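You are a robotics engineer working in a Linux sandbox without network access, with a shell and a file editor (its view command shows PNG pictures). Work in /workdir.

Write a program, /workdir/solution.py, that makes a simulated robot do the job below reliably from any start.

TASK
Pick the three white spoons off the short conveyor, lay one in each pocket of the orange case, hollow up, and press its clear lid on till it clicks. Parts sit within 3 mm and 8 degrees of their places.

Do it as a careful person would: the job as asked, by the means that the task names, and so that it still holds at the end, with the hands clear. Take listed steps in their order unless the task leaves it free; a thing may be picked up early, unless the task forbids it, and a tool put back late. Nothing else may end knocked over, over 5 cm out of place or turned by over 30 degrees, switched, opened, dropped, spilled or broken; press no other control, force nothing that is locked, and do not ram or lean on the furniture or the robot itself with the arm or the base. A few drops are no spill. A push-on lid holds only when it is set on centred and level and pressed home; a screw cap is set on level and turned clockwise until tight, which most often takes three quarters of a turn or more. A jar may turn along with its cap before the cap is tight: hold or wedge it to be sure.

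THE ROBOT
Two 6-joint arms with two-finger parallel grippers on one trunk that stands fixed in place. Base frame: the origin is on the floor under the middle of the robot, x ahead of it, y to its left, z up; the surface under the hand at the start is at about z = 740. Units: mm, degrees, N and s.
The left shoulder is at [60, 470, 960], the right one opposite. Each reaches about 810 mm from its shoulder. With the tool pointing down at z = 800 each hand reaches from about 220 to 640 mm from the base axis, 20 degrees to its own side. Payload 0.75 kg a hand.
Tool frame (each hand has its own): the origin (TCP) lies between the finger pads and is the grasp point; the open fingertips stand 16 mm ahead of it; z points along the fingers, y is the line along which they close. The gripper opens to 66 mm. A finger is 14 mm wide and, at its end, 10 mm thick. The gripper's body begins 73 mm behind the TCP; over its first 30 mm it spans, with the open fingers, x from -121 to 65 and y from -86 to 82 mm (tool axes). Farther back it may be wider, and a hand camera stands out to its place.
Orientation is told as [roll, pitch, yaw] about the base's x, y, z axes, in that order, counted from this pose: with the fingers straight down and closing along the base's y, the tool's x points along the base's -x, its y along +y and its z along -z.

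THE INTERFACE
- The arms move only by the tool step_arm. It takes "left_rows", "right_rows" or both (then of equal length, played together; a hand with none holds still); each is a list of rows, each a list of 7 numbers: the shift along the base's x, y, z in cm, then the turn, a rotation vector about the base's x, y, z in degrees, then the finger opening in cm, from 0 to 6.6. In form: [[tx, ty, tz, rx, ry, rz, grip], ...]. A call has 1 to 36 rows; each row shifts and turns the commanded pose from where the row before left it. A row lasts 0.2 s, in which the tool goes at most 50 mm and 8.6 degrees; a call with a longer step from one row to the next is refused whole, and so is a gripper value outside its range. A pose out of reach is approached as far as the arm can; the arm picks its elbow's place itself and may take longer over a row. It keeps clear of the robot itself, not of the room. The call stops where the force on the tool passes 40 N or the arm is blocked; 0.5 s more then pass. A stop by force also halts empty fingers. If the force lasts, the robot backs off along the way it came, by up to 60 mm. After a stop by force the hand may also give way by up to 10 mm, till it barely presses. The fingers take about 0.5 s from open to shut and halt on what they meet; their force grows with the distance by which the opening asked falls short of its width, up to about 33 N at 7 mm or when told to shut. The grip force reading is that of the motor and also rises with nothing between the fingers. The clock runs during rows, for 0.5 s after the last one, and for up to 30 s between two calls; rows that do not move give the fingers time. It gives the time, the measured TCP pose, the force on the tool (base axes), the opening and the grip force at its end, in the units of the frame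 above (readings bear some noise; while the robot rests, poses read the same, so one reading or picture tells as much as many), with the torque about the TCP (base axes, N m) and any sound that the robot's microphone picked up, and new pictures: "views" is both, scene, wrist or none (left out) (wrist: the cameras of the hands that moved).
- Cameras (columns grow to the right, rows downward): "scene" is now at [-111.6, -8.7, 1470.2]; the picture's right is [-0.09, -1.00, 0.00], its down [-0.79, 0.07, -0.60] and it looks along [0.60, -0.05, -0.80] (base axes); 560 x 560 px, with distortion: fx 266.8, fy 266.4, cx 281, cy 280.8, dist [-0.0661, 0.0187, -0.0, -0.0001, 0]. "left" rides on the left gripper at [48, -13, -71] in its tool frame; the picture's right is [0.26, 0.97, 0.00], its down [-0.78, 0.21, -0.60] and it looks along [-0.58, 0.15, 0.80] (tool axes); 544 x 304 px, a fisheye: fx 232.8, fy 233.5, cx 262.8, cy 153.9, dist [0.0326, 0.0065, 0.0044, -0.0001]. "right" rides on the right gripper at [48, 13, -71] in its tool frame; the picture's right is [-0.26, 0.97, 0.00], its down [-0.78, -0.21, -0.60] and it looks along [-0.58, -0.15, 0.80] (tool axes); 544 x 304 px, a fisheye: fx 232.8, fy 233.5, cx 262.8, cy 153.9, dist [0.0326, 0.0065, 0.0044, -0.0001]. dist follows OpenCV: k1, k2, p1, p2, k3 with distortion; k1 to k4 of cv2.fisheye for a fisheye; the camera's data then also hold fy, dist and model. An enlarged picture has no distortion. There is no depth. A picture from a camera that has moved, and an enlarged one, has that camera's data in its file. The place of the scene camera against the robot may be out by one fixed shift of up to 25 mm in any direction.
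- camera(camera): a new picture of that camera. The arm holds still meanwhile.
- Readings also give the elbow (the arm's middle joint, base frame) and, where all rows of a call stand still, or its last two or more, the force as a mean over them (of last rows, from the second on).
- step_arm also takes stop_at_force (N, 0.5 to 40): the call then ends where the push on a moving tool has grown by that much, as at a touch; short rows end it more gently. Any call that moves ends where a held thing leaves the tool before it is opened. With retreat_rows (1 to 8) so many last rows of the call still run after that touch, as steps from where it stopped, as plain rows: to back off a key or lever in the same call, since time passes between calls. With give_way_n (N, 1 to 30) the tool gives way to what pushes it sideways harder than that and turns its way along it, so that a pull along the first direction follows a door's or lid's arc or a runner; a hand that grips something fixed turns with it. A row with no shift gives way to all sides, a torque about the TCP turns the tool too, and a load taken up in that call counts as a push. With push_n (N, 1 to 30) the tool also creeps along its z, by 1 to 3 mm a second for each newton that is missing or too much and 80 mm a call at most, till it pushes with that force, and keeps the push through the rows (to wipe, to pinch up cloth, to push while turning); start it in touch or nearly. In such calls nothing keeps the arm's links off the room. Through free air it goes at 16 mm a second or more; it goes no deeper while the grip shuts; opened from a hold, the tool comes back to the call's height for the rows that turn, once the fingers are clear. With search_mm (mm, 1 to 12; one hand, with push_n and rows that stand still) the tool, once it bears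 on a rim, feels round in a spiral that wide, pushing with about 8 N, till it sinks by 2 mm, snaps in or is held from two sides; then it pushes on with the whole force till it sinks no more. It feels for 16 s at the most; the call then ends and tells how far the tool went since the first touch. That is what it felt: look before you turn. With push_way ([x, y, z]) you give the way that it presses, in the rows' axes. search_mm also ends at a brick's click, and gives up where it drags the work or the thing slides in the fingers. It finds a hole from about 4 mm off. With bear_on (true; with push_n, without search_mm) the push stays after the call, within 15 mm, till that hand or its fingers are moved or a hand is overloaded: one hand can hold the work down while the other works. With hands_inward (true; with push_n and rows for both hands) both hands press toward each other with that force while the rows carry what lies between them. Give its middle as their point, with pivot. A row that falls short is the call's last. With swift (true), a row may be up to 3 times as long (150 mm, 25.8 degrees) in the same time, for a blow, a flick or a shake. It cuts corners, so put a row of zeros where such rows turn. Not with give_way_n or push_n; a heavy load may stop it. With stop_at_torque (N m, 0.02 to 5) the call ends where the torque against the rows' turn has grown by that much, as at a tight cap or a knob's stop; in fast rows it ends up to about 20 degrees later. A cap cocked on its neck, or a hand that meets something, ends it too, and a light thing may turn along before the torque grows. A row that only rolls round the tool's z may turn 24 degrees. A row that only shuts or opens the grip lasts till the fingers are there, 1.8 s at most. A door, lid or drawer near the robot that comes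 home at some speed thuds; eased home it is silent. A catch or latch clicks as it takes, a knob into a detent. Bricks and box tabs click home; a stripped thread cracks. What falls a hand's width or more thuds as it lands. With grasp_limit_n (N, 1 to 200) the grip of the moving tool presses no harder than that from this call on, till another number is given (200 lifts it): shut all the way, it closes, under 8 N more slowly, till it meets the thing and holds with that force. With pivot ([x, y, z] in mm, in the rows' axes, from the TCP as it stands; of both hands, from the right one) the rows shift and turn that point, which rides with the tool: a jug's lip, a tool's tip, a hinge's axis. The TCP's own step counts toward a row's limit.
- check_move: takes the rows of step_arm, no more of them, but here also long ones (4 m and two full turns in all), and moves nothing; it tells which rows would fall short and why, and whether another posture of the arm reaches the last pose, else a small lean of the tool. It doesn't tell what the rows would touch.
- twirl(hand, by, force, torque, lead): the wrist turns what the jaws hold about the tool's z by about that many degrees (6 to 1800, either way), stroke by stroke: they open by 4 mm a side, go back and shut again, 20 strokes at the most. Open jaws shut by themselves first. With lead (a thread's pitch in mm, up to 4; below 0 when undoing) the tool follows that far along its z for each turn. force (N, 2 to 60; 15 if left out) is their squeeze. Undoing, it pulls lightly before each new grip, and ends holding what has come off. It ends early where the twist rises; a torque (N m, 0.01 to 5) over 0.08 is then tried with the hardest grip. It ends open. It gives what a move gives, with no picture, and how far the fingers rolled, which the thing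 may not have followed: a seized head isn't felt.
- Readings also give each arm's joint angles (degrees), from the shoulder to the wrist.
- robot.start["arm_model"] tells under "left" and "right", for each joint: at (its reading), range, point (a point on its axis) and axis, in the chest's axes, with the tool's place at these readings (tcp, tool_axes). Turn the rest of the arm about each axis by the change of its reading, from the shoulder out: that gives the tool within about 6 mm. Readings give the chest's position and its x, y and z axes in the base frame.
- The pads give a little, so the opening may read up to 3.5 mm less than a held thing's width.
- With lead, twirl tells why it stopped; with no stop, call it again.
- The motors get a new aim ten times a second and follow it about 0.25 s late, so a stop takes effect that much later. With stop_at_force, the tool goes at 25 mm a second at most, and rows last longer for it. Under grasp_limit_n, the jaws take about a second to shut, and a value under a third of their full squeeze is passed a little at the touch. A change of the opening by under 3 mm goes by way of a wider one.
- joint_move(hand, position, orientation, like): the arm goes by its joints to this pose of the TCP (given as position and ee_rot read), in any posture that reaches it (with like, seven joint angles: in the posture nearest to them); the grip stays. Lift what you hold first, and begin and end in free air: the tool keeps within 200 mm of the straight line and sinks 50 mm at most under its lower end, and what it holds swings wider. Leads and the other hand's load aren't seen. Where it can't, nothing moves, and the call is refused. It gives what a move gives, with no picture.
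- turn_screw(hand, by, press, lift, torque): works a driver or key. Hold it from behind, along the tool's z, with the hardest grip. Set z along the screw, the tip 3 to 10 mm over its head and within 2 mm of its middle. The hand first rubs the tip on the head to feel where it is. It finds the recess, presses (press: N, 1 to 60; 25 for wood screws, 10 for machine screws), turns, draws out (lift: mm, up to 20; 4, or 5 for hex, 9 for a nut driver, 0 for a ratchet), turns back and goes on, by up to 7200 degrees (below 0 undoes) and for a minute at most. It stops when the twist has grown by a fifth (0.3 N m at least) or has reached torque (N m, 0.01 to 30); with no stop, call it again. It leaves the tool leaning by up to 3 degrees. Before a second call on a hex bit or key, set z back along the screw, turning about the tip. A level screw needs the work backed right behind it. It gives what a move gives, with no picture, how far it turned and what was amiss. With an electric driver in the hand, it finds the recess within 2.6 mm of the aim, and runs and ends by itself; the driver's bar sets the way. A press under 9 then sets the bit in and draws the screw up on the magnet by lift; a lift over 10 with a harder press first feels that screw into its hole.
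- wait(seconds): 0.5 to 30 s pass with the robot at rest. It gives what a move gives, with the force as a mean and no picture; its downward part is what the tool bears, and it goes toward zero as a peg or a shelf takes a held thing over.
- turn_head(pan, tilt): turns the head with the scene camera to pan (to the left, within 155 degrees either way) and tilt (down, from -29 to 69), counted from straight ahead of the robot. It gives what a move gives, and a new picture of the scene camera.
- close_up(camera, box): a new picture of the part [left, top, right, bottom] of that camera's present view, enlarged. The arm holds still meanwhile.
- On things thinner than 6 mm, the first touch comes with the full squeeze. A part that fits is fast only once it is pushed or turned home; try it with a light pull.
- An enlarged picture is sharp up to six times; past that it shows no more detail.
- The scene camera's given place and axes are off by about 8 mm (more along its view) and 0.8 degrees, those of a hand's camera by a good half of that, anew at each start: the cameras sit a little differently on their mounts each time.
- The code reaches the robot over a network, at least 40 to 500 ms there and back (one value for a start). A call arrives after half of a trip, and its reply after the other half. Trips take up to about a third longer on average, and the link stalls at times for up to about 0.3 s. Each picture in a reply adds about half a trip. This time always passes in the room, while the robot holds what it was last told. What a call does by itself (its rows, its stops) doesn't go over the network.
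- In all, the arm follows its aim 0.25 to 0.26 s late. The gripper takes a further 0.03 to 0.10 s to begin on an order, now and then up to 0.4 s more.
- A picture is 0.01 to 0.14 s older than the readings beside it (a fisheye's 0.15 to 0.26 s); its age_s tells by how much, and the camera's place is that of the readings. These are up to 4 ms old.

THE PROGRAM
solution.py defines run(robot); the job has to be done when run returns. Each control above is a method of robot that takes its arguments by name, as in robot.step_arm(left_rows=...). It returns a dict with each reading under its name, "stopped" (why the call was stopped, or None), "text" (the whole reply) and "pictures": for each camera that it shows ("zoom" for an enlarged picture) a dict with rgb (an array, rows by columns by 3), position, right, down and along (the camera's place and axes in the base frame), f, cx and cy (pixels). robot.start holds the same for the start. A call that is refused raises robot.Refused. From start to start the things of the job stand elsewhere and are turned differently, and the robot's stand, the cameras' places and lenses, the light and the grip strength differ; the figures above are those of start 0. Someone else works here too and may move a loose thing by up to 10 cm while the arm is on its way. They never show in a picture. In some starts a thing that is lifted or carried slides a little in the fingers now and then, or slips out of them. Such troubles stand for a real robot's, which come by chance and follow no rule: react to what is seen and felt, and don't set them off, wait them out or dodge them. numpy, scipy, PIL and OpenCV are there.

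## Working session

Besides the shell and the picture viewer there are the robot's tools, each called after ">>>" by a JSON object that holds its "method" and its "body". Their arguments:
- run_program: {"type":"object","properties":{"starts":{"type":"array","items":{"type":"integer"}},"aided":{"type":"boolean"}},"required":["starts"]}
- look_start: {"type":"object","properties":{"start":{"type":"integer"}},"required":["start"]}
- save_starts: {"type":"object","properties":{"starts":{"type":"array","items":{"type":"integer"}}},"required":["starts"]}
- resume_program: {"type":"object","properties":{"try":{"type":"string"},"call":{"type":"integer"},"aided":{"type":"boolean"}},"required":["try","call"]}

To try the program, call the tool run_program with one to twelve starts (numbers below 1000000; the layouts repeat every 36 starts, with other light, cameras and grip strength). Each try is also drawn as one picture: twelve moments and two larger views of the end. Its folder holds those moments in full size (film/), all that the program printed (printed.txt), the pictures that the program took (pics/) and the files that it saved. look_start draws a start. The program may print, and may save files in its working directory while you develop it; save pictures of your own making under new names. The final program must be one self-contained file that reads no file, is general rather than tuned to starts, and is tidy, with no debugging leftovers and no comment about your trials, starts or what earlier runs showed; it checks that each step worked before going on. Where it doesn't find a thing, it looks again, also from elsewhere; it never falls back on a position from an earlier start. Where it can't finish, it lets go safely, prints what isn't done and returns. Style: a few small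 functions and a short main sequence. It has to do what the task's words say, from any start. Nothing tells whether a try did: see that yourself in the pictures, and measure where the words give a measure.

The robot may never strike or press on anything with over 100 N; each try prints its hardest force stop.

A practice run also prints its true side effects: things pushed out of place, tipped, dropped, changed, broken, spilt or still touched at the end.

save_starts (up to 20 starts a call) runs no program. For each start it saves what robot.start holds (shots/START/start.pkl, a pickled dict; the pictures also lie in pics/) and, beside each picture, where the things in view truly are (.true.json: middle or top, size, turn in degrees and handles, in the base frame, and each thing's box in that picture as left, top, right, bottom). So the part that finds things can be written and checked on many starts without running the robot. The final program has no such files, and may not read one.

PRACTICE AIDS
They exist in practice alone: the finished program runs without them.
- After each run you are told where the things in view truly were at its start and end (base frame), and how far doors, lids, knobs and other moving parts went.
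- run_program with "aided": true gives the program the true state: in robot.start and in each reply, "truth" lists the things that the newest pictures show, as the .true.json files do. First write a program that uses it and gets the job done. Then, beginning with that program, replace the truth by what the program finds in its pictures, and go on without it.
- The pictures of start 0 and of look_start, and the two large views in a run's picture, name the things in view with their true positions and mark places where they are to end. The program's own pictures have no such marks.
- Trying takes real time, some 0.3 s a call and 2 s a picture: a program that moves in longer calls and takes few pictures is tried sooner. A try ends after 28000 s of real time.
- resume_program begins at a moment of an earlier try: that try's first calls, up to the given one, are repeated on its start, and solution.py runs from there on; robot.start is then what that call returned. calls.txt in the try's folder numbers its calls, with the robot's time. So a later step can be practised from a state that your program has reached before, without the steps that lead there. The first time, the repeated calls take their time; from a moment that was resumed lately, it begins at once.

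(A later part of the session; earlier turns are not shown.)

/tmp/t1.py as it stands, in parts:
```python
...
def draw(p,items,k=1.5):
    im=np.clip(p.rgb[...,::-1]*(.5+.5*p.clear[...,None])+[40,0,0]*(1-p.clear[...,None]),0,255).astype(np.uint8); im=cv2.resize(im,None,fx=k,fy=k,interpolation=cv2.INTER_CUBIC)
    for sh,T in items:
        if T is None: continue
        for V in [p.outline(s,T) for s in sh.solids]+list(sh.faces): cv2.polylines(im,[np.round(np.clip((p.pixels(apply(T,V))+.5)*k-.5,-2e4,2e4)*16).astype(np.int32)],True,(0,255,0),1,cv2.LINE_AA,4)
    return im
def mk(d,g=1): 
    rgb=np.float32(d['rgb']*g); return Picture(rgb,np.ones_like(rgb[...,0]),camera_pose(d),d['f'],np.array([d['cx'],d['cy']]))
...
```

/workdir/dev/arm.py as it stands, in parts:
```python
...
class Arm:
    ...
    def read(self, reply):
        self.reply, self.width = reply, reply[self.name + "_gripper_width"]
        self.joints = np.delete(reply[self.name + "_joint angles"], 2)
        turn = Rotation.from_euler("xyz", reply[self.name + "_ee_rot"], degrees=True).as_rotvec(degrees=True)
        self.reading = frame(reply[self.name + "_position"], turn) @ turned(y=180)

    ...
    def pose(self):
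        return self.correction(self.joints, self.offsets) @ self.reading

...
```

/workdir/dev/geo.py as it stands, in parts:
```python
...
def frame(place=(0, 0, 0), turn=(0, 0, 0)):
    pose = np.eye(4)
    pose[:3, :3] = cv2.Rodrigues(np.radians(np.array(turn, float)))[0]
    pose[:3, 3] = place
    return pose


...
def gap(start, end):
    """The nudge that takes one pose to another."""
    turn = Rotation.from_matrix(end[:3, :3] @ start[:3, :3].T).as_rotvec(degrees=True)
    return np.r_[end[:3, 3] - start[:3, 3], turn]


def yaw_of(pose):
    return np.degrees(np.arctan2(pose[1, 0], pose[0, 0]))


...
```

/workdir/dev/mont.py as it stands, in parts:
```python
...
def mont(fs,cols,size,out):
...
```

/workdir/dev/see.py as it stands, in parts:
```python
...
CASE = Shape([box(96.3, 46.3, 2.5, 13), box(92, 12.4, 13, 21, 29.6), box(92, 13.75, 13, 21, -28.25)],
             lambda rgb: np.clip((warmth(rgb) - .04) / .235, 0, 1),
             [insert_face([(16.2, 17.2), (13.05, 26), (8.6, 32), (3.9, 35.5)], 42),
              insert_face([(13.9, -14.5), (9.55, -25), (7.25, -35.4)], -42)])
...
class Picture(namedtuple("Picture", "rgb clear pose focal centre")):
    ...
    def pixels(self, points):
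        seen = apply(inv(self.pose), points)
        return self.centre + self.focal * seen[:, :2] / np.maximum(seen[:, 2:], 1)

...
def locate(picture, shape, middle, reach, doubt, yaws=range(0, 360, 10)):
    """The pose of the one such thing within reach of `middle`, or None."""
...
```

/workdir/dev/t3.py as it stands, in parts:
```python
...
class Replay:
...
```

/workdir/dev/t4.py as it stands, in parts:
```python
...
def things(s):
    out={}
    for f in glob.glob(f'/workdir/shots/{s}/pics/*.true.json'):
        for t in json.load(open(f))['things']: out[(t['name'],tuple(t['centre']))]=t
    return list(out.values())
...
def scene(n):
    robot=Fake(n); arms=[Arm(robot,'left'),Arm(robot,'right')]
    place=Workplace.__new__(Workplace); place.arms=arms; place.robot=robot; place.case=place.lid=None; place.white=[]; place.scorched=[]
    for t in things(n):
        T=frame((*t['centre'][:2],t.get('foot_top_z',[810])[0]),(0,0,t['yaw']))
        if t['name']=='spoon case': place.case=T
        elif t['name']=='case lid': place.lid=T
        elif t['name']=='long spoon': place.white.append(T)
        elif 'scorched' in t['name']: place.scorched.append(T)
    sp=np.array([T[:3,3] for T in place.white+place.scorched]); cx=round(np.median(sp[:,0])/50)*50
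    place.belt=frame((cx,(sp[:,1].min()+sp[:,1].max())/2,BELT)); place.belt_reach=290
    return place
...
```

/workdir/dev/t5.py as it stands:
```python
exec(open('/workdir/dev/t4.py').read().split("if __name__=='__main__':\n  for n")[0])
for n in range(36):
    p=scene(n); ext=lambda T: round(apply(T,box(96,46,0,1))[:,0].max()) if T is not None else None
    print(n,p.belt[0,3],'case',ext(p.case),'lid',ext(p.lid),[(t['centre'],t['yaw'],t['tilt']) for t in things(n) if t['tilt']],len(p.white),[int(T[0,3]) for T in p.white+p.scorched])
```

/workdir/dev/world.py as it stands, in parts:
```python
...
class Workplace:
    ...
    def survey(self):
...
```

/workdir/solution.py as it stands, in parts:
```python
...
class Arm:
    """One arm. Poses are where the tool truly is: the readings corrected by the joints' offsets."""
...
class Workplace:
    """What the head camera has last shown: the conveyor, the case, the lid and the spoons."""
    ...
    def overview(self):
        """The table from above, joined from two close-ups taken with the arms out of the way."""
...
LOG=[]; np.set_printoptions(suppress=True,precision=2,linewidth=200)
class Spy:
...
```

View /workdir/pics/m.png

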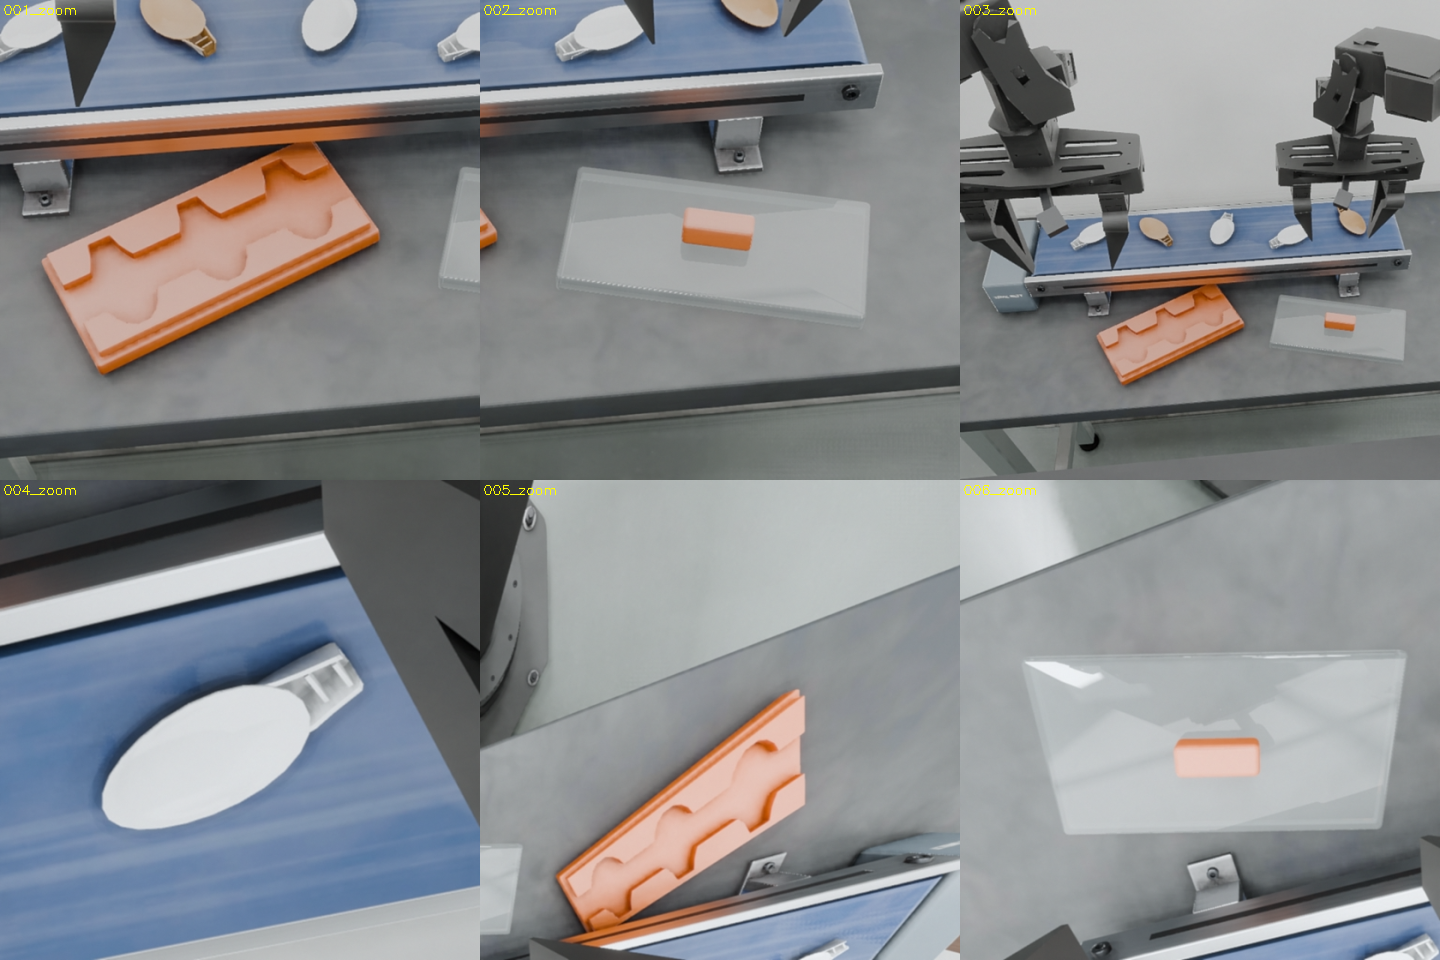

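```bash
cd /workdir; sed -i "s/for t in things(n):/for t in [t for t in things(n) if 'yaw' in t]:/" dev/t4.py; sed -i "s/if t\['tilt'\]\]/if t.get('tilt')]/" dev/t5.py; python3 dev/t5.py | tail -10; cat > dev/t6.py <<'E'
exec(open('/workdir/dev/t3.py').read().split("if __name__=='__main__':\n    print(layout")[0])
def load(f):
    d=json.load(open(f+'.json')); d['rgb']=cv2.imread(f+'.png')[...,::-1]; return mk(d)
out=[]
C=frame((417,81,740),(0,0,116))
for f in('001','005'):
    p=load(f'/workdir/runs/004_start0/pics/{f}_zoom')
    T=locate(p,CASE,C[:3,3],60,(20,20,15,4,4,8),116+np.arange(-10,11,5)); print(gap(C,T))
    p=p._replace(pose=C@inv(T)@p.pose); print(p.pose[:3,3])
    im=draw(p,[(CASE,C)],1.3)
    for x,z,c in((484,811,(0,0,255)),(495,811,(0,255,255)),(484,780,(255,0,0)),(484,770,(255,255,0))):
        q=(p.pixels([(x,y,z) for y in(-40,0,40)])+.5)*1.3-.5; cv2.polylines(im,[q.round().astype(np.int32)],False,c,1)
    out.append(im)
mont(out,2,900,'/workdir/pics/m.png')
E
python3 dev/t6.py
```

```text
26 500.0 case 402 lid 419 [] 3 [489, 487, 483, 505, 500]
27 500.0 case 392 lid 433 [] 3 [490, 532, 482, 505, 500]
28 500.0 case 432 lid 436 [] 3 [462, 497, 497, 500, 505]
29 500.0 case 407 lid 430 [] 3 [486, 486, 466, 500, 505]
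30 550.0 case 448 lid 462 [([600.0, 211.0, 814.0], 122.0, 10)] 3 [600, 525, 518, 550, 555]
31 500.0 case 409 lid 450 [] 3 [520, 503, 497, 500, 505]
32 500.0 case 424 lid 393 [] 3 [501, 502, 496, 500, 505]
33 550.0 case 468 lid 508 [([539.0, 163.0, 814.0], -44.0, 8)] 3 [539, 552, 545, 555]
34 550.0 case 417 lid 431 [] 3 [531, 570, 540, 555, 550]
35 550.0 case 462 lid 493 [] 3 [568, 536, 550, 555, 550]
[-2.   25.84 25.97  0.38 -0.97  0.56]
[ -98.66  -24.76 1453.79]
[ -0.74 -11.87   4.04  -1.96  -0.17   0.92]
[ 342.17 -131.27 1026.67]
```

View /workdir/pics/m.png

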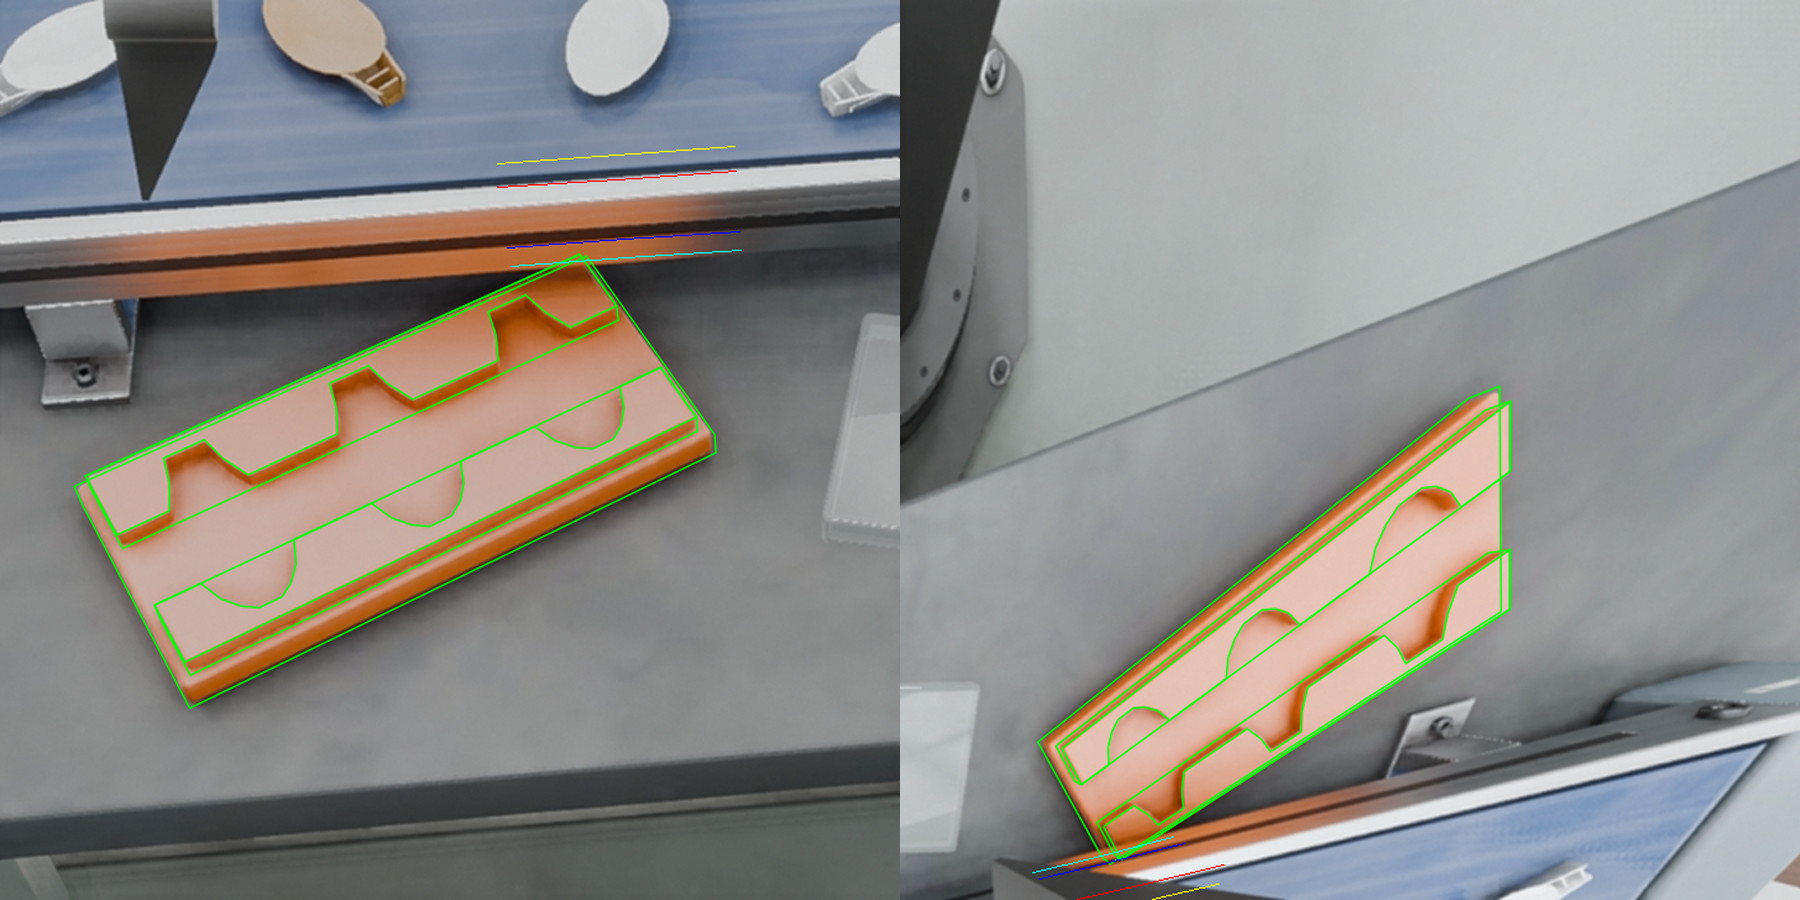

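```bash
cd /workdir; cat > dev/t6.py <<'E'
exec(open('/workdir/dev/t3.py').read().split("if __name__=='__main__':\n    print(layout")[0])
L=pickle.load(open('/workdir/runs/019_start1/log.pkl','rb'))
C=frame((325,54,740),(0,0,75)); out=[]
for k,kw,r in L[9:]:
    if k!='close_up' or kw['camera']=='scene': continue
    p=mk(r['pictures']['zoom'])
    T=locate(p,CASE,C[:3,3],60,(20,20,15,4,4,8),75+np.arange(-10,11,5))
    if T is None: continue
    p=p._replace(pose=C@inv(T)@p.pose); print(p.pose[:3,3],p.pose[:3,2])
    im=draw(p,[(CASE,C)],1)
    for x,z,c in((420,814,(0,0,255)),(432,814,(0,255,255)),(420,784,(255,0,0)),(568,814,(255,255,0)),(580,814,(255,0,255))):
        q=p.pixels([(x,y,z) for y in np.arange(-100,200,10)])
        for u in q: cv2.circle(im,tuple(np.clip(u,-1e4,1e4).round().astype(int).tolist()),2,c,-1)
    out.append(im)
mont(out,4,480,'/workdir/pics/m.png')
E
python3 dev/t6.py
```

```text
[369.46  25.97 949.09] [-0.33  0.18 -0.93]
[335.06  74.55 961.21] [-0.1  -0.28 -0.95]
[272.31  55.96 953.66] [ 0.38 -0.18 -0.91]
[283.94  -9.82 943.42] [ 0.36  0.32 -0.88]
[349.61  -6.92 954.68] [-0.12  0.37 -0.92]
[373.    50.29 939.98] [-0.39 -0.14 -0.91]
[352.79  10.24 949.89] [-0.3   0.24 -0.92]
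[274.69 -75.04 934.23] [ 0.25  0.69 -0.68]
[189.15  65.14 927.3 ] [ 0.71 -0.12 -0.7 ]
[346.18  89.63 952.58] [-0.17 -0.32 -0.93]
```

View /workdir/pics/m.png

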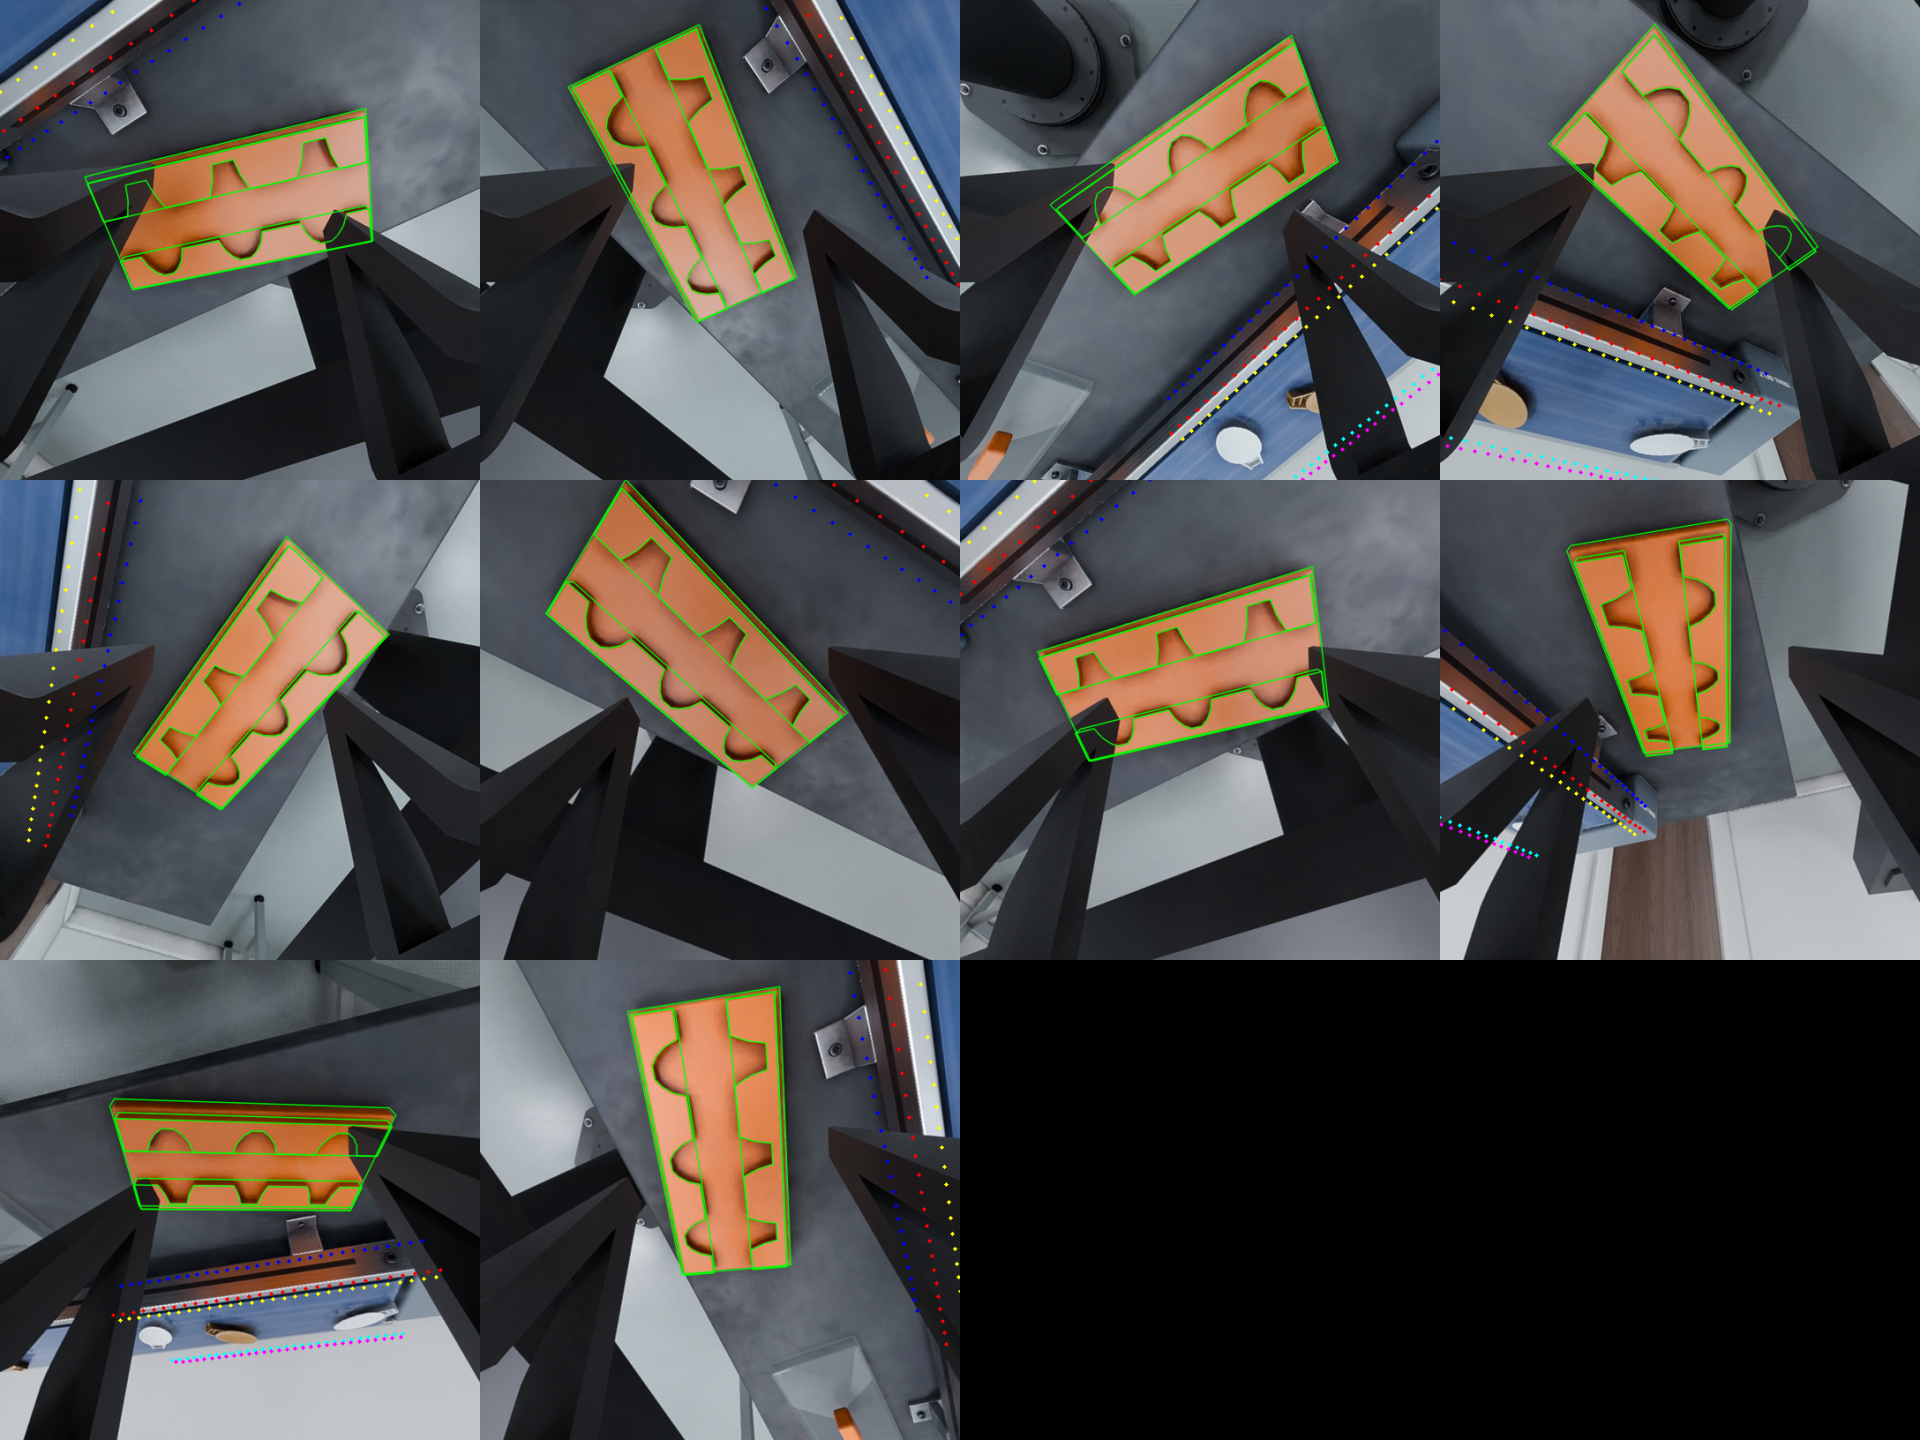

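```bash
cd /workdir; cat > dev/e14.py <<'E'
def run(robot):
    robot=Spy(robot)
    try:
        arms=[Arm(robot,'left'),Arm(robot,'right')]
        place=Workplace(robot,arms)
        place.overview()
    finally: pickle.dump(LOG,open('log.pkl','wb'))
E
cat dev/{geo,see,arm,world,dbg,e14}.py > solution.py
```

```text
(no output)
```

>>> {"method": "run_program", "body": {"starts": [108,115,116,120,122,119,125,141,143,136,139,138], "aided": true}}

```text
start 108: the program ran to its end; ended at 12 s after 5 calls; force stops 0; side effects: none; picture: runs/020_start108/film.png
truly, at the start (base frame, mm): spoon case middle [417.0, 81.0, 750.0], turned 116.0 degrees; long spoon middle [556.0, 189.0, 814.0], turned -52.0 degrees; long spoon middle [550.0, -5.0, 814.0], turned 162.0 degrees; long spoon middle [525.0, -105.0, 814.0], turned -65.0 degrees; case lid middle [398.0, -163.0, 757.0], turned -105.0 degrees; long scorched spoon middle [555.0, 95.0, 814.0], turned 38.0 degrees; long scorched spoon middle [550.0, -200.0, 814.0], turned -160.0 degrees
truly, at the end (base frame, mm): spoon case middle [417.0, 81.0, 750.0], turned 116.0 degrees; long spoon middle [556.0, 189.0, 814.0], turned -52.0 degrees; long spoon middle [550.0, -5.0, 814.0], turned 162.0 degrees; long spoon middle [525.0, -105.0, 814.0], turned -65.0 degrees; case lid middle [398.0, -163.0, 757.0], turned -105.0 degrees; long scorched spoon middle [550.0, -200.0, 814.0], turned -160.0 degrees; door lever middle [722.0, 661.0, 1021.0], turned to -0.0 degrees (shut 0.0, open 40.0)
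truly, parts that move: door lever turns from 0 (shut) to 40 (open) degrees: -0 at the start, -0 to -0 on the way, -0 at the end

start 115: the program ran to its end; ended at 13 s after 5 calls; force stops 0; side effects: none; picture: runs/020_start115/film.png
truly, at the start (base frame, mm): spoon case middle [385.0, -81.0, 750.0], turned 100.0 degrees; long spoon middle [500.0, 72.0, 814.0], turned -169.0 degrees; long spoon middle [505.0, -105.0, 814.0], turned -47.0 degrees; long spoon middle [500.0, -201.0, 814.0], turned -70.0 degrees; case lid middle [343.0, -326.0, 757.0], turned 75.0 degrees; long scorched spoon middle [505.0, -5.0, 814.0], turned 38.0 degrees; long scorched spoon middle [500.0, -300.0, 814.0], turned -160.0 degrees
truly, at the end (base frame, mm): spoon case middle [385.0, -81.0, 750.0], turned 100.0 degrees; long spoon middle [500.0, 72.0, 814.0], turned -169.0 degrees; long spoon middle [505.0, -105.0, 814.0], turned -47.0 degrees; long spoon middle [500.0, -201.0, 814.0], turned -70.0 degrees; case lid middle [343.0, -326.0, 757.0], turned 75.0 degrees; long scorched spoon middle [500.0, -300.0, 814.0], turned -160.0 degrees; door lever middle [672.0, 562.0, 1021.0], turned to -0.0 degrees (shut 0.0, open 40.0)
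truly, parts that move: door lever turns from 0 (shut) to 40 (open) degrees: -0 at the start, -0 to -0 on the way, -0 at the end

start 116: the program ran to its end; ended at 12 s after 5 calls; force stops 0; side effects: none; picture: runs/020_start116/film.png
truly, at the start (base frame, mm): spoon case middle [392.0, 93.0, 750.0], turned 82.0 degrees; long spoon middle [524.0, 260.0, 814.0], turned 132.0 degrees; long spoon middle [494.0, 42.0, 814.0], turned -117.0 degrees; long spoon middle [510.0, -61.0, 814.0], turned -73.0 degrees; case lid middle [349.0, -132.0, 757.0], turned 104.0 degrees; long scorched spoon middle [505.0, 145.0, 814.0], turned 38.0 degrees; long scorched spoon middle [500.0, -150.0, 814.0], turned -160.0 degrees
truly, at the end (base frame, mm): spoon case middle [392.0, 93.0, 750.0], turned 82.0 degrees; long spoon middle [524.0, 260.0, 814.0], turned 132.0 degrees; long spoon middle [494.0, 42.0, 814.0], turned -117.0 degrees; long spoon middle [510.0, -61.0, 814.0], turned -73.0 degrees; case lid middle [349.0, -132.0, 757.0], turned 104.0 degrees; door lever middle [672.0, 711.0, 1021.0], turned to -0.0 degrees (shut 0.0, open 40.0); long scorched spoon middle [500.0, -150.0, 814.0], turned -160.0 degrees; long scorched spoon middle [505.0, 145.0, 814.0], turned 38.0 degrees
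truly, parts that move: door lever turns from 0 (shut) to 40 (open) degrees: -0 at the start, -0 to -0 on the way, -0 at the end

start 120: the program ran to its end; ended at 10 s after 5 calls; force stops 0; side effects: none; picture: runs/020_start120/film.png
truly, at the start (base frame, mm): spoon case middle [357.0, 11.0, 750.0], turned 62.0 degrees; long spoon middle [498.0, 156.0, 814.0], turned 75.0 degrees; long spoon middle [487.0, -38.0, 814.0], turned 161.0 degrees; long spoon middle [500.0, -168.0, 814.0], turned -78.0 degrees; case lid middle [355.0, -288.0, 757.0], turned -61.0 degrees; long scorched spoon middle [500.0, -250.0, 814.0], turned -160.0 degrees; long scorched spoon middle [505.0, 45.0, 814.0], turned 38.0 degrees
truly, at the end (base frame, mm): spoon case middle [357.0, 11.0, 750.0], turned 62.0 degrees; long spoon middle [498.0, 156.0, 814.0], turned 75.0 degrees; long spoon middle [487.0, -38.0, 814.0], turned 161.0 degrees; long spoon middle [500.0, -168.0, 814.0], turned -78.0 degrees; case lid middle [355.0, -288.0, 757.0], turned -61.0 degrees; long scorched spoon middle [500.0, -250.0, 814.0], turned -160.0 degrees; door lever middle [672.0, 611.0, 1021.0], turned to -0.0 degrees (shut 0.0, open 40.0)
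truly, parts that move: door lever turns from 0 (shut) to 40 (open) degrees: -0 at the start, -0 to -0 on the way, -0 at the end

start 122: the program ran to its end; ended at 12 s after 5 calls; force stops 0; side effects: none; picture: runs/020_start122/film.png
truly, at the start (base frame, mm): spoon case middle [360.0, 139.0, 750.0], turned -69.0 degrees; long spoon middle [514.0, 183.0, 814.0], turned 45.0 degrees; long spoon middle [537.0, -12.0, 814.0], turned -112.0 degrees; long spoon middle [493.0, -126.0, 814.0], turned -178.0 degrees; case lid middle [345.0, -172.0, 757.0], turned -118.0 degrees; long scorched spoon middle [505.0, 95.0, 814.0], turned 38.0 degrees; long scorched spoon middle [500.0, -200.0, 814.0], turned -160.0 degrees
truly, at the end (base frame, mm): spoon case middle [360.0, 139.0, 750.0], turned -69.0 degrees; long spoon middle [514.0, 183.0, 814.0], turned 45.0 degrees; long spoon middle [537.0, -12.0, 814.0], turned -112.0 degrees; long spoon middle [493.0, -126.0, 814.0], turned -178.0 degrees; case lid middle [345.0, -172.0, 757.0], turned -118.0 degrees; door lever middle [672.0, 661.0, 1021.0], turned to -0.0 degrees (shut 0.0, open 40.0); long scorched spoon middle [500.0, -200.0, 814.0], turned -160.0 degrees
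truly, parts that move: door lever turns from 0 (shut) to 40 (open) degrees: -0 at the start, -0 to -0 on the way, -0 at the end

start 119: the program ran to its end; ended at 13 s after 5 calls; force stops 0; side effects: none; picture: runs/020_start119/film.png
truly, at the start (base frame, mm): spoon case middle [342.0, 88.0, 750.0], turned -84.0 degrees; long spoon middle [472.0, 222.0, 814.0], turned -85.0 degrees; long spoon middle [454.0, 10.0, 814.0], turned 108.0 degrees; long spoon middle [484.0, -104.0, 814.0], turned -85.0 degrees; case lid middle [375.0, -136.0, 757.0], turned -112.0 degrees; long scorched spoon middle [505.0, 95.0, 814.0], turned 38.0 degrees; long scorched spoon middle [500.0, -200.0, 814.0], turned -160.0 degrees
truly, at the end (base frame, mm): spoon case middle [342.0, 88.0, 750.0], turned -84.0 degrees; long spoon middle [472.0, 222.0, 814.0], turned -85.0 degrees; long spoon middle [454.0, 10.0, 814.0], turned 108.0 degrees; long spoon middle [484.0, -104.0, 814.0], turned -85.0 degrees; case lid middle [375.0, -136.0, 757.0], turned -112.0 degrees; door lever middle [672.0, 661.0, 1021.0], turned to -0.0 degrees (shut 0.0, open 40.0); long scorched spoon middle [500.0, -200.0, 814.0], turned -160.0 degrees
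truly, parts that move: door lever turns from 0 (shut) to 40 (open) degrees: -0 at the start, -0 to -0 on the way, -0 at the end

start 125: the program ran to its end; ended at 9 s after 5 calls; force stops 0; side effects: none; picture: runs/020_start125/film.png
truly, at the start (base frame, mm): spoon case middle [376.0, 184.0, 750.0], turned -89.0 degrees; long spoon middle [579.0, 283.0, 814.0], turned -153.0 degrees; long spoon middle [556.0, 16.0, 814.0], turned 163.0 degrees; long spoon middle [525.0, -69.0, 814.0], turned 53.0 degrees; case lid middle [419.0, -64.0, 757.0], turned -98.0 degrees; long scorched spoon middle [555.0, 145.0, 814.0], turned 38.0 degrees; wipe tray middle [430.0, -1045.0, 757.0], turned -90.0 degrees
truly, at the end (base frame, mm): spoon case middle [376.0, 184.0, 750.0], turned -89.0 degrees; long spoon middle [579.0, 283.0, 814.0], turned -153.0 degrees; long spoon middle [556.0, 16.0, 814.0], turned 163.0 degrees; long spoon middle [525.0, -69.0, 814.0], turned 53.0 degrees; case lid middle [419.0, -64.0, 757.0], turned -98.0 degrees; door lever middle [722.0, 711.0, 1021.0], turned to -0.0 degrees (shut 0.0, open 40.0)
truly, parts that move: door lever turns from 0 (shut) to 40 (open) degrees: -0 at the start, -0 to -0 on the way, -0 at the end

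start 141: the program ran to its end; ended at 11 s after 5 calls; force stops 0; side effects: none; picture: runs/020_start141/film.png
truly, at the start (base frame, mm): spoon case middle [391.0, 120.0, 750.0], turned -69.0 degrees; long spoon middle [539.0, 163.0, 814.0], turned -44.0 degrees; long spoon middle [552.0, -125.0, 814.0], turned 161.0 degrees; long spoon middle [545.0, -208.0, 814.0], turned -24.0 degrees; case lid middle [422.0, -170.0, 757.0], turned -62.0 degrees; long scorched spoon middle [555.0, -5.0, 814.0], turned 38.0 degrees
truly, at the end (base frame, mm): spoon case middle [391.0, 120.0, 750.0], turned -69.0 degrees; long spoon middle [539.0, 163.0, 814.0], turned -44.0 degrees; long spoon middle [552.0, -125.0, 814.0], turned 161.0 degrees; long spoon middle [545.0, -208.0, 814.0], turned -24.0 degrees; case lid middle [422.0, -170.0, 757.0], turned -62.0 degrees; long scorched spoon middle [550.0, -300.0, 814.0], turned -160.0 degrees; door lever middle [722.0, 561.0, 1021.0], turned to -0.0 degrees (shut 0.0, open 40.0)
truly, parts that move: door lever turns from 0 (shut) to 40 (open) degrees: -0 at the start, -0 to -0 on the way, -0 at the end

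start 143: the program ran to its end; ended at 11 s after 5 calls; force stops 0; side effects: none; picture: runs/020_start143/film.png
truly, at the start (base frame, mm): spoon case middle [382.0, 140.0, 750.0], turned 67.0 degrees; long spoon middle [568.0, 163.0, 814.0], turned 147.0 degrees; long spoon middle [536.0, -47.0, 814.0], turned 157.0 degrees; long spoon middle [550.0, -158.0, 814.0], turned -114.0 degrees; case lid middle [420.0, -181.0, 757.0], turned -108.0 degrees; long scorched spoon middle [555.0, 45.0, 814.0], turned 38.0 degrees; long scorched spoon middle [550.0, -250.0, 814.0], turned -160.0 degrees
truly, at the end (base frame, mm): spoon case middle [382.0, 140.0, 750.0], turned 67.0 degrees; long spoon middle [568.0, 163.0, 814.0], turned 147.0 degrees; long spoon middle [536.0, -47.0, 814.0], turned 157.0 degrees; long spoon middle [550.0, -158.0, 814.0], turned -114.0 degrees; case lid middle [420.0, -181.0, 757.0], turned -108.0 degrees; long scorched spoon middle [550.0, -250.0, 814.0], turned -160.0 degrees; door lever middle [722.0, 611.0, 1021.0], turned to -0.0 degrees (shut 0.0, open 40.0)
truly, parts that move: door lever turns from 0 (shut) to 40 (open) degrees: -0 at the start, -0 to -0 on the way, -0 at the end

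start 136: the program ran to its end; ended at 12 s after 5 calls; force stops 0; side effects: none; picture: runs/020_start136/film.png
truly, at the start (base frame, mm): spoon case middle [349.0, 99.0, 750.0], turned -64.0 degrees; long spoon middle [462.0, 232.0, 814.0], turned -116.0 degrees; long spoon middle [497.0, -3.0, 814.0], turned -147.0 degrees; long spoon middle [497.0, -117.0, 814.0], turned 67.0 degrees; case lid middle [347.0, -172.0, 757.0], turned -121.0 degrees; long scorched spoon middle [505.0, 95.0, 814.0], turned 38.0 degrees; long scorched spoon middle [500.0, -200.0, 814.0], turned -160.0 degrees
truly, at the end (base frame, mm): spoon case middle [349.0, 99.0, 750.0], turned -64.0 degrees; long spoon middle [462.0, 232.0, 814.0], turned -116.0 degrees; long spoon middle [497.0, -3.0, 814.0], turned -147.0 degrees; long spoon middle [497.0, -117.0, 814.0], turned 67.0 degrees; case lid middle [347.0, -172.0, 757.0], turned -121.0 degrees; door lever middle [672.0, 661.0, 1021.0], turned to -0.0 degrees (shut 0.0, open 40.0); long scorched spoon middle [500.0, -200.0, 814.0], turned -160.0 degrees
truly, parts that move: door lever turns from 0 (shut) to 40 (open) degrees: -0 at the start, -0 to -0 on the way, -0 at the end

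start 139: the program ran to its end; ended at 11 s after 5 calls; force stops 0; side effects: none; picture: runs/020_start139/film.png
truly, at the start (base frame, mm): spoon case middle [336.0, 213.0, 750.0], turned 72.0 degrees; long spoon middle [520.0, 205.0, 814.0], turned -108.0 degrees; long spoon middle [503.0, 3.0, 814.0], turned 26.0 degrees; long spoon middle [497.0, -98.0, 814.0], turned -111.0 degrees; case lid middle [370.0, -85.0, 757.0], turned -113.0 degrees; long scorched spoon middle [505.0, 95.0, 814.0], turned 38.0 degrees; long scorched spoon middle [500.0, -200.0, 814.0], turned -160.0 degrees
truly, at the end (base frame, mm): spoon case middle [336.0, 213.0, 750.0], turned 72.0 degrees; long spoon middle [520.0, 205.0, 814.0], turned -108.0 degrees; long spoon middle [503.0, 3.0, 814.0], turned 26.0 degrees; long spoon middle [497.0, -98.0, 814.0], turned -111.0 degrees; case lid middle [370.0, -85.0, 757.0], turned -113.0 degrees; door lever middle [672.0, 661.0, 1021.0], turned to -0.0 degrees (shut 0.0, open 40.0); long scorched spoon middle [500.0, -200.0, 814.0], turned -160.0 degrees
truly, parts that move: door lever turns from 0 (shut) to 40 (open) degrees: -0 at the start, -0 to -0 on the way, -0 at the end

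start 138: the program ran to its end; ended at 12 s after 5 calls; force stops 0; side effects: none; picture: runs/020_start138/film.png
truly, at the start (base frame, mm): spoon case middle [389.0, 62.0, 750.0], turned 98.0 degrees; long spoon middle [600.0, 211.0, 814.0], turned 122.0 degrees; long spoon middle [525.0, 1.0, 814.0], turned 121.0 degrees; long spoon middle [518.0, -104.0, 814.0], turned 134.0 degrees; case lid middle [391.0, -218.0, 757.0], turned 74.0 degrees; long scorched spoon middle [550.0, -200.0, 814.0], turned -160.0 degrees; long scorched spoon middle [555.0, 95.0, 814.0], turned 38.0 degrees
truly, at the end (base frame, mm): spoon case middle [389.0, 62.0, 750.0], turned 98.0 degrees; long spoon middle [600.0, 211.0, 814.0], turned 122.0 degrees; long spoon middle [525.0, 1.0, 814.0], turned 121.0 degrees; long spoon middle [518.0, -104.0, 814.0], turned 134.0 degrees; case lid middle [391.0, -218.0, 757.0], turned 74.0 degrees; long scorched spoon middle [550.0, -200.0, 814.0], turned -160.0 degrees; door lever middle [722.0, 661.0, 1021.0], turned to -0.0 degrees (shut 0.0, open 40.0)
truly, parts that move: door lever turns from 0 (shut) to 40 (open) degrees: -0 at the start, -0 to -0 on the way, -0 at the end
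```

```bash
cd /workdir; cat > dev/t7.py <<'E'
exec(open('/workdir/dev/t3.py').read().split("if __name__=='__main__':\n    print(layout")[0])
out=[]
for f in sorted(glob.glob(f'/workdir/runs/{sys.argv[1]}_start*')):
    L=pickle.load(open(f+'/log.pkl','rb')); robot=Replay(L)
    arms=[Arm(robot,'left'),Arm(robot,'right')]; place=Workplace(robot,arms)
    top=place.survey()
    tr={}
    for _,_,r in L:
        for t in r.get('truth',[]):
            if 'yaw' in t: tr[t['name'],tuple(np.round(np.array(t['centre'])/9))]=t
    o=[]
    for sh,T in place.things():
        if T is None: o.append(None); continue
        t=min(tr.values(),key=lambda t:norm(t['centre'][:2]-T[:2,3])); o.append(t['name'][5:9]+str((T[:2,3]-t['centre'][:2]).round().astype(int).tolist()+[round((yaw_of(T)-t['yaw']+180)%360-180)]))
    print(f[-3:],*o,len(place.white),len(place.scorched),place.belt[:2,3],round(place.belt_reach))
    im=draw(top,place.things(),1)[40:520,150:1100]; cv2.putText(im,f[-3:],(5,25),0,1,(0,255,255),2); out.append(im)
cv2.imwrite('/workdir/pics/m.png',cv2.resize(np.vstack([np.hstack(out[i:i+3]) for i in range(0,12,3)]),None,fx=.7,fy=.7,interpolation=cv2.INTER_AREA))
E
OMP_NUM_THREADS=1 python3 dev/t7.py 020
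```

```text
108  cas[-2, -7, 1] lid[2, -15, -179] spoo[4, -8, 1] spoo[4, -5, 0] spoo[7, -12, -2] scor[5, -6, 2] scor[8, -15, 0] 3 2 [547.45  -7.65] 273
115  cas[-26, -13, -1] lid[-28, -8, 2] spoo[-31, -14, -1] spoo[-27, -18, -1] spoo[-32, -10, 0] scor[-32, -9, -1] scor[-29, -16, 0] 3 2 [ 462.79 -110.05] 260
116  cas[22, -8, -1] lid[23, -9, 0] spoo[25, -4, 2] spoo[24, -9, 0] spoo[24, -9, 0] scor[23, -10, 0] scor[27, -6, 2] 3 2 [516.38  45.93] 272
119  cas[-8, -3, 0] lid[-7, -7, 180] spoo[-5, -4, 0] spoo[-4, -2, -1] spoo[-5, -8, -3] scor[-3, -3, 1] scor[-6, -9, -1] 3 2 [487.67  -1.91] 272
120 lid[12, 11, 178] spoo[23, 9, -6] spoo[34, 29, -3] scor[18, 7, -1] 2 1 [519.24 -31.1 ] 276
122  cas[29, 17, 0] lid[28, 17, 179] spoo[29, 17, 1] spoo[31, 19, 1] spoo[30, 17, 0] scor[29, 16, 0] scor[32, 18, 1] 3 2 [522.58  19.13] 268
125 lid[14, -32, 179] spoo[20, -32, 2] spoo[21, -23, 1] 2 0 [562.29  21.53] 274
136 lid[-31, -12, 179] spoo[-25, -12, 0] spoo[-24, -11, -2] spoo[-19, -2, -3] scor[-20, -7, 1] 3 1 [469.    -6.69] 274
138 lid[13, -24, 0] spoo[21, -19, -3] spoo[22, -14, -1] 2 0 [563.74 -12.43] 278
139  cas[2, -19, -1] lid[1, -20, 180] spoo[3, -20, -1] spoo[2, -21, 0] spoo[3, -20, 1] scor[4, -20, 1] scor[2, -22, 1] 3 2 [494.84 -18.66] 268
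141  cas[-10, 15, 1] lid[-5, 11, 179] spoo[-4, 13, 2] spoo[-7, 17, 6] spoo[-1, 11, 1] scor[-3, 15, 2] scor[0, 8, 0] 3 2 [539.82 -87.56] 268
143 lid[-4, 0, 178] spoo[-2, -5, -3] spoo[1, -2, 0] spoo[9, 2, -2] scor[7, -1, 1] 3 1 [544.13 -48.96] 271
```

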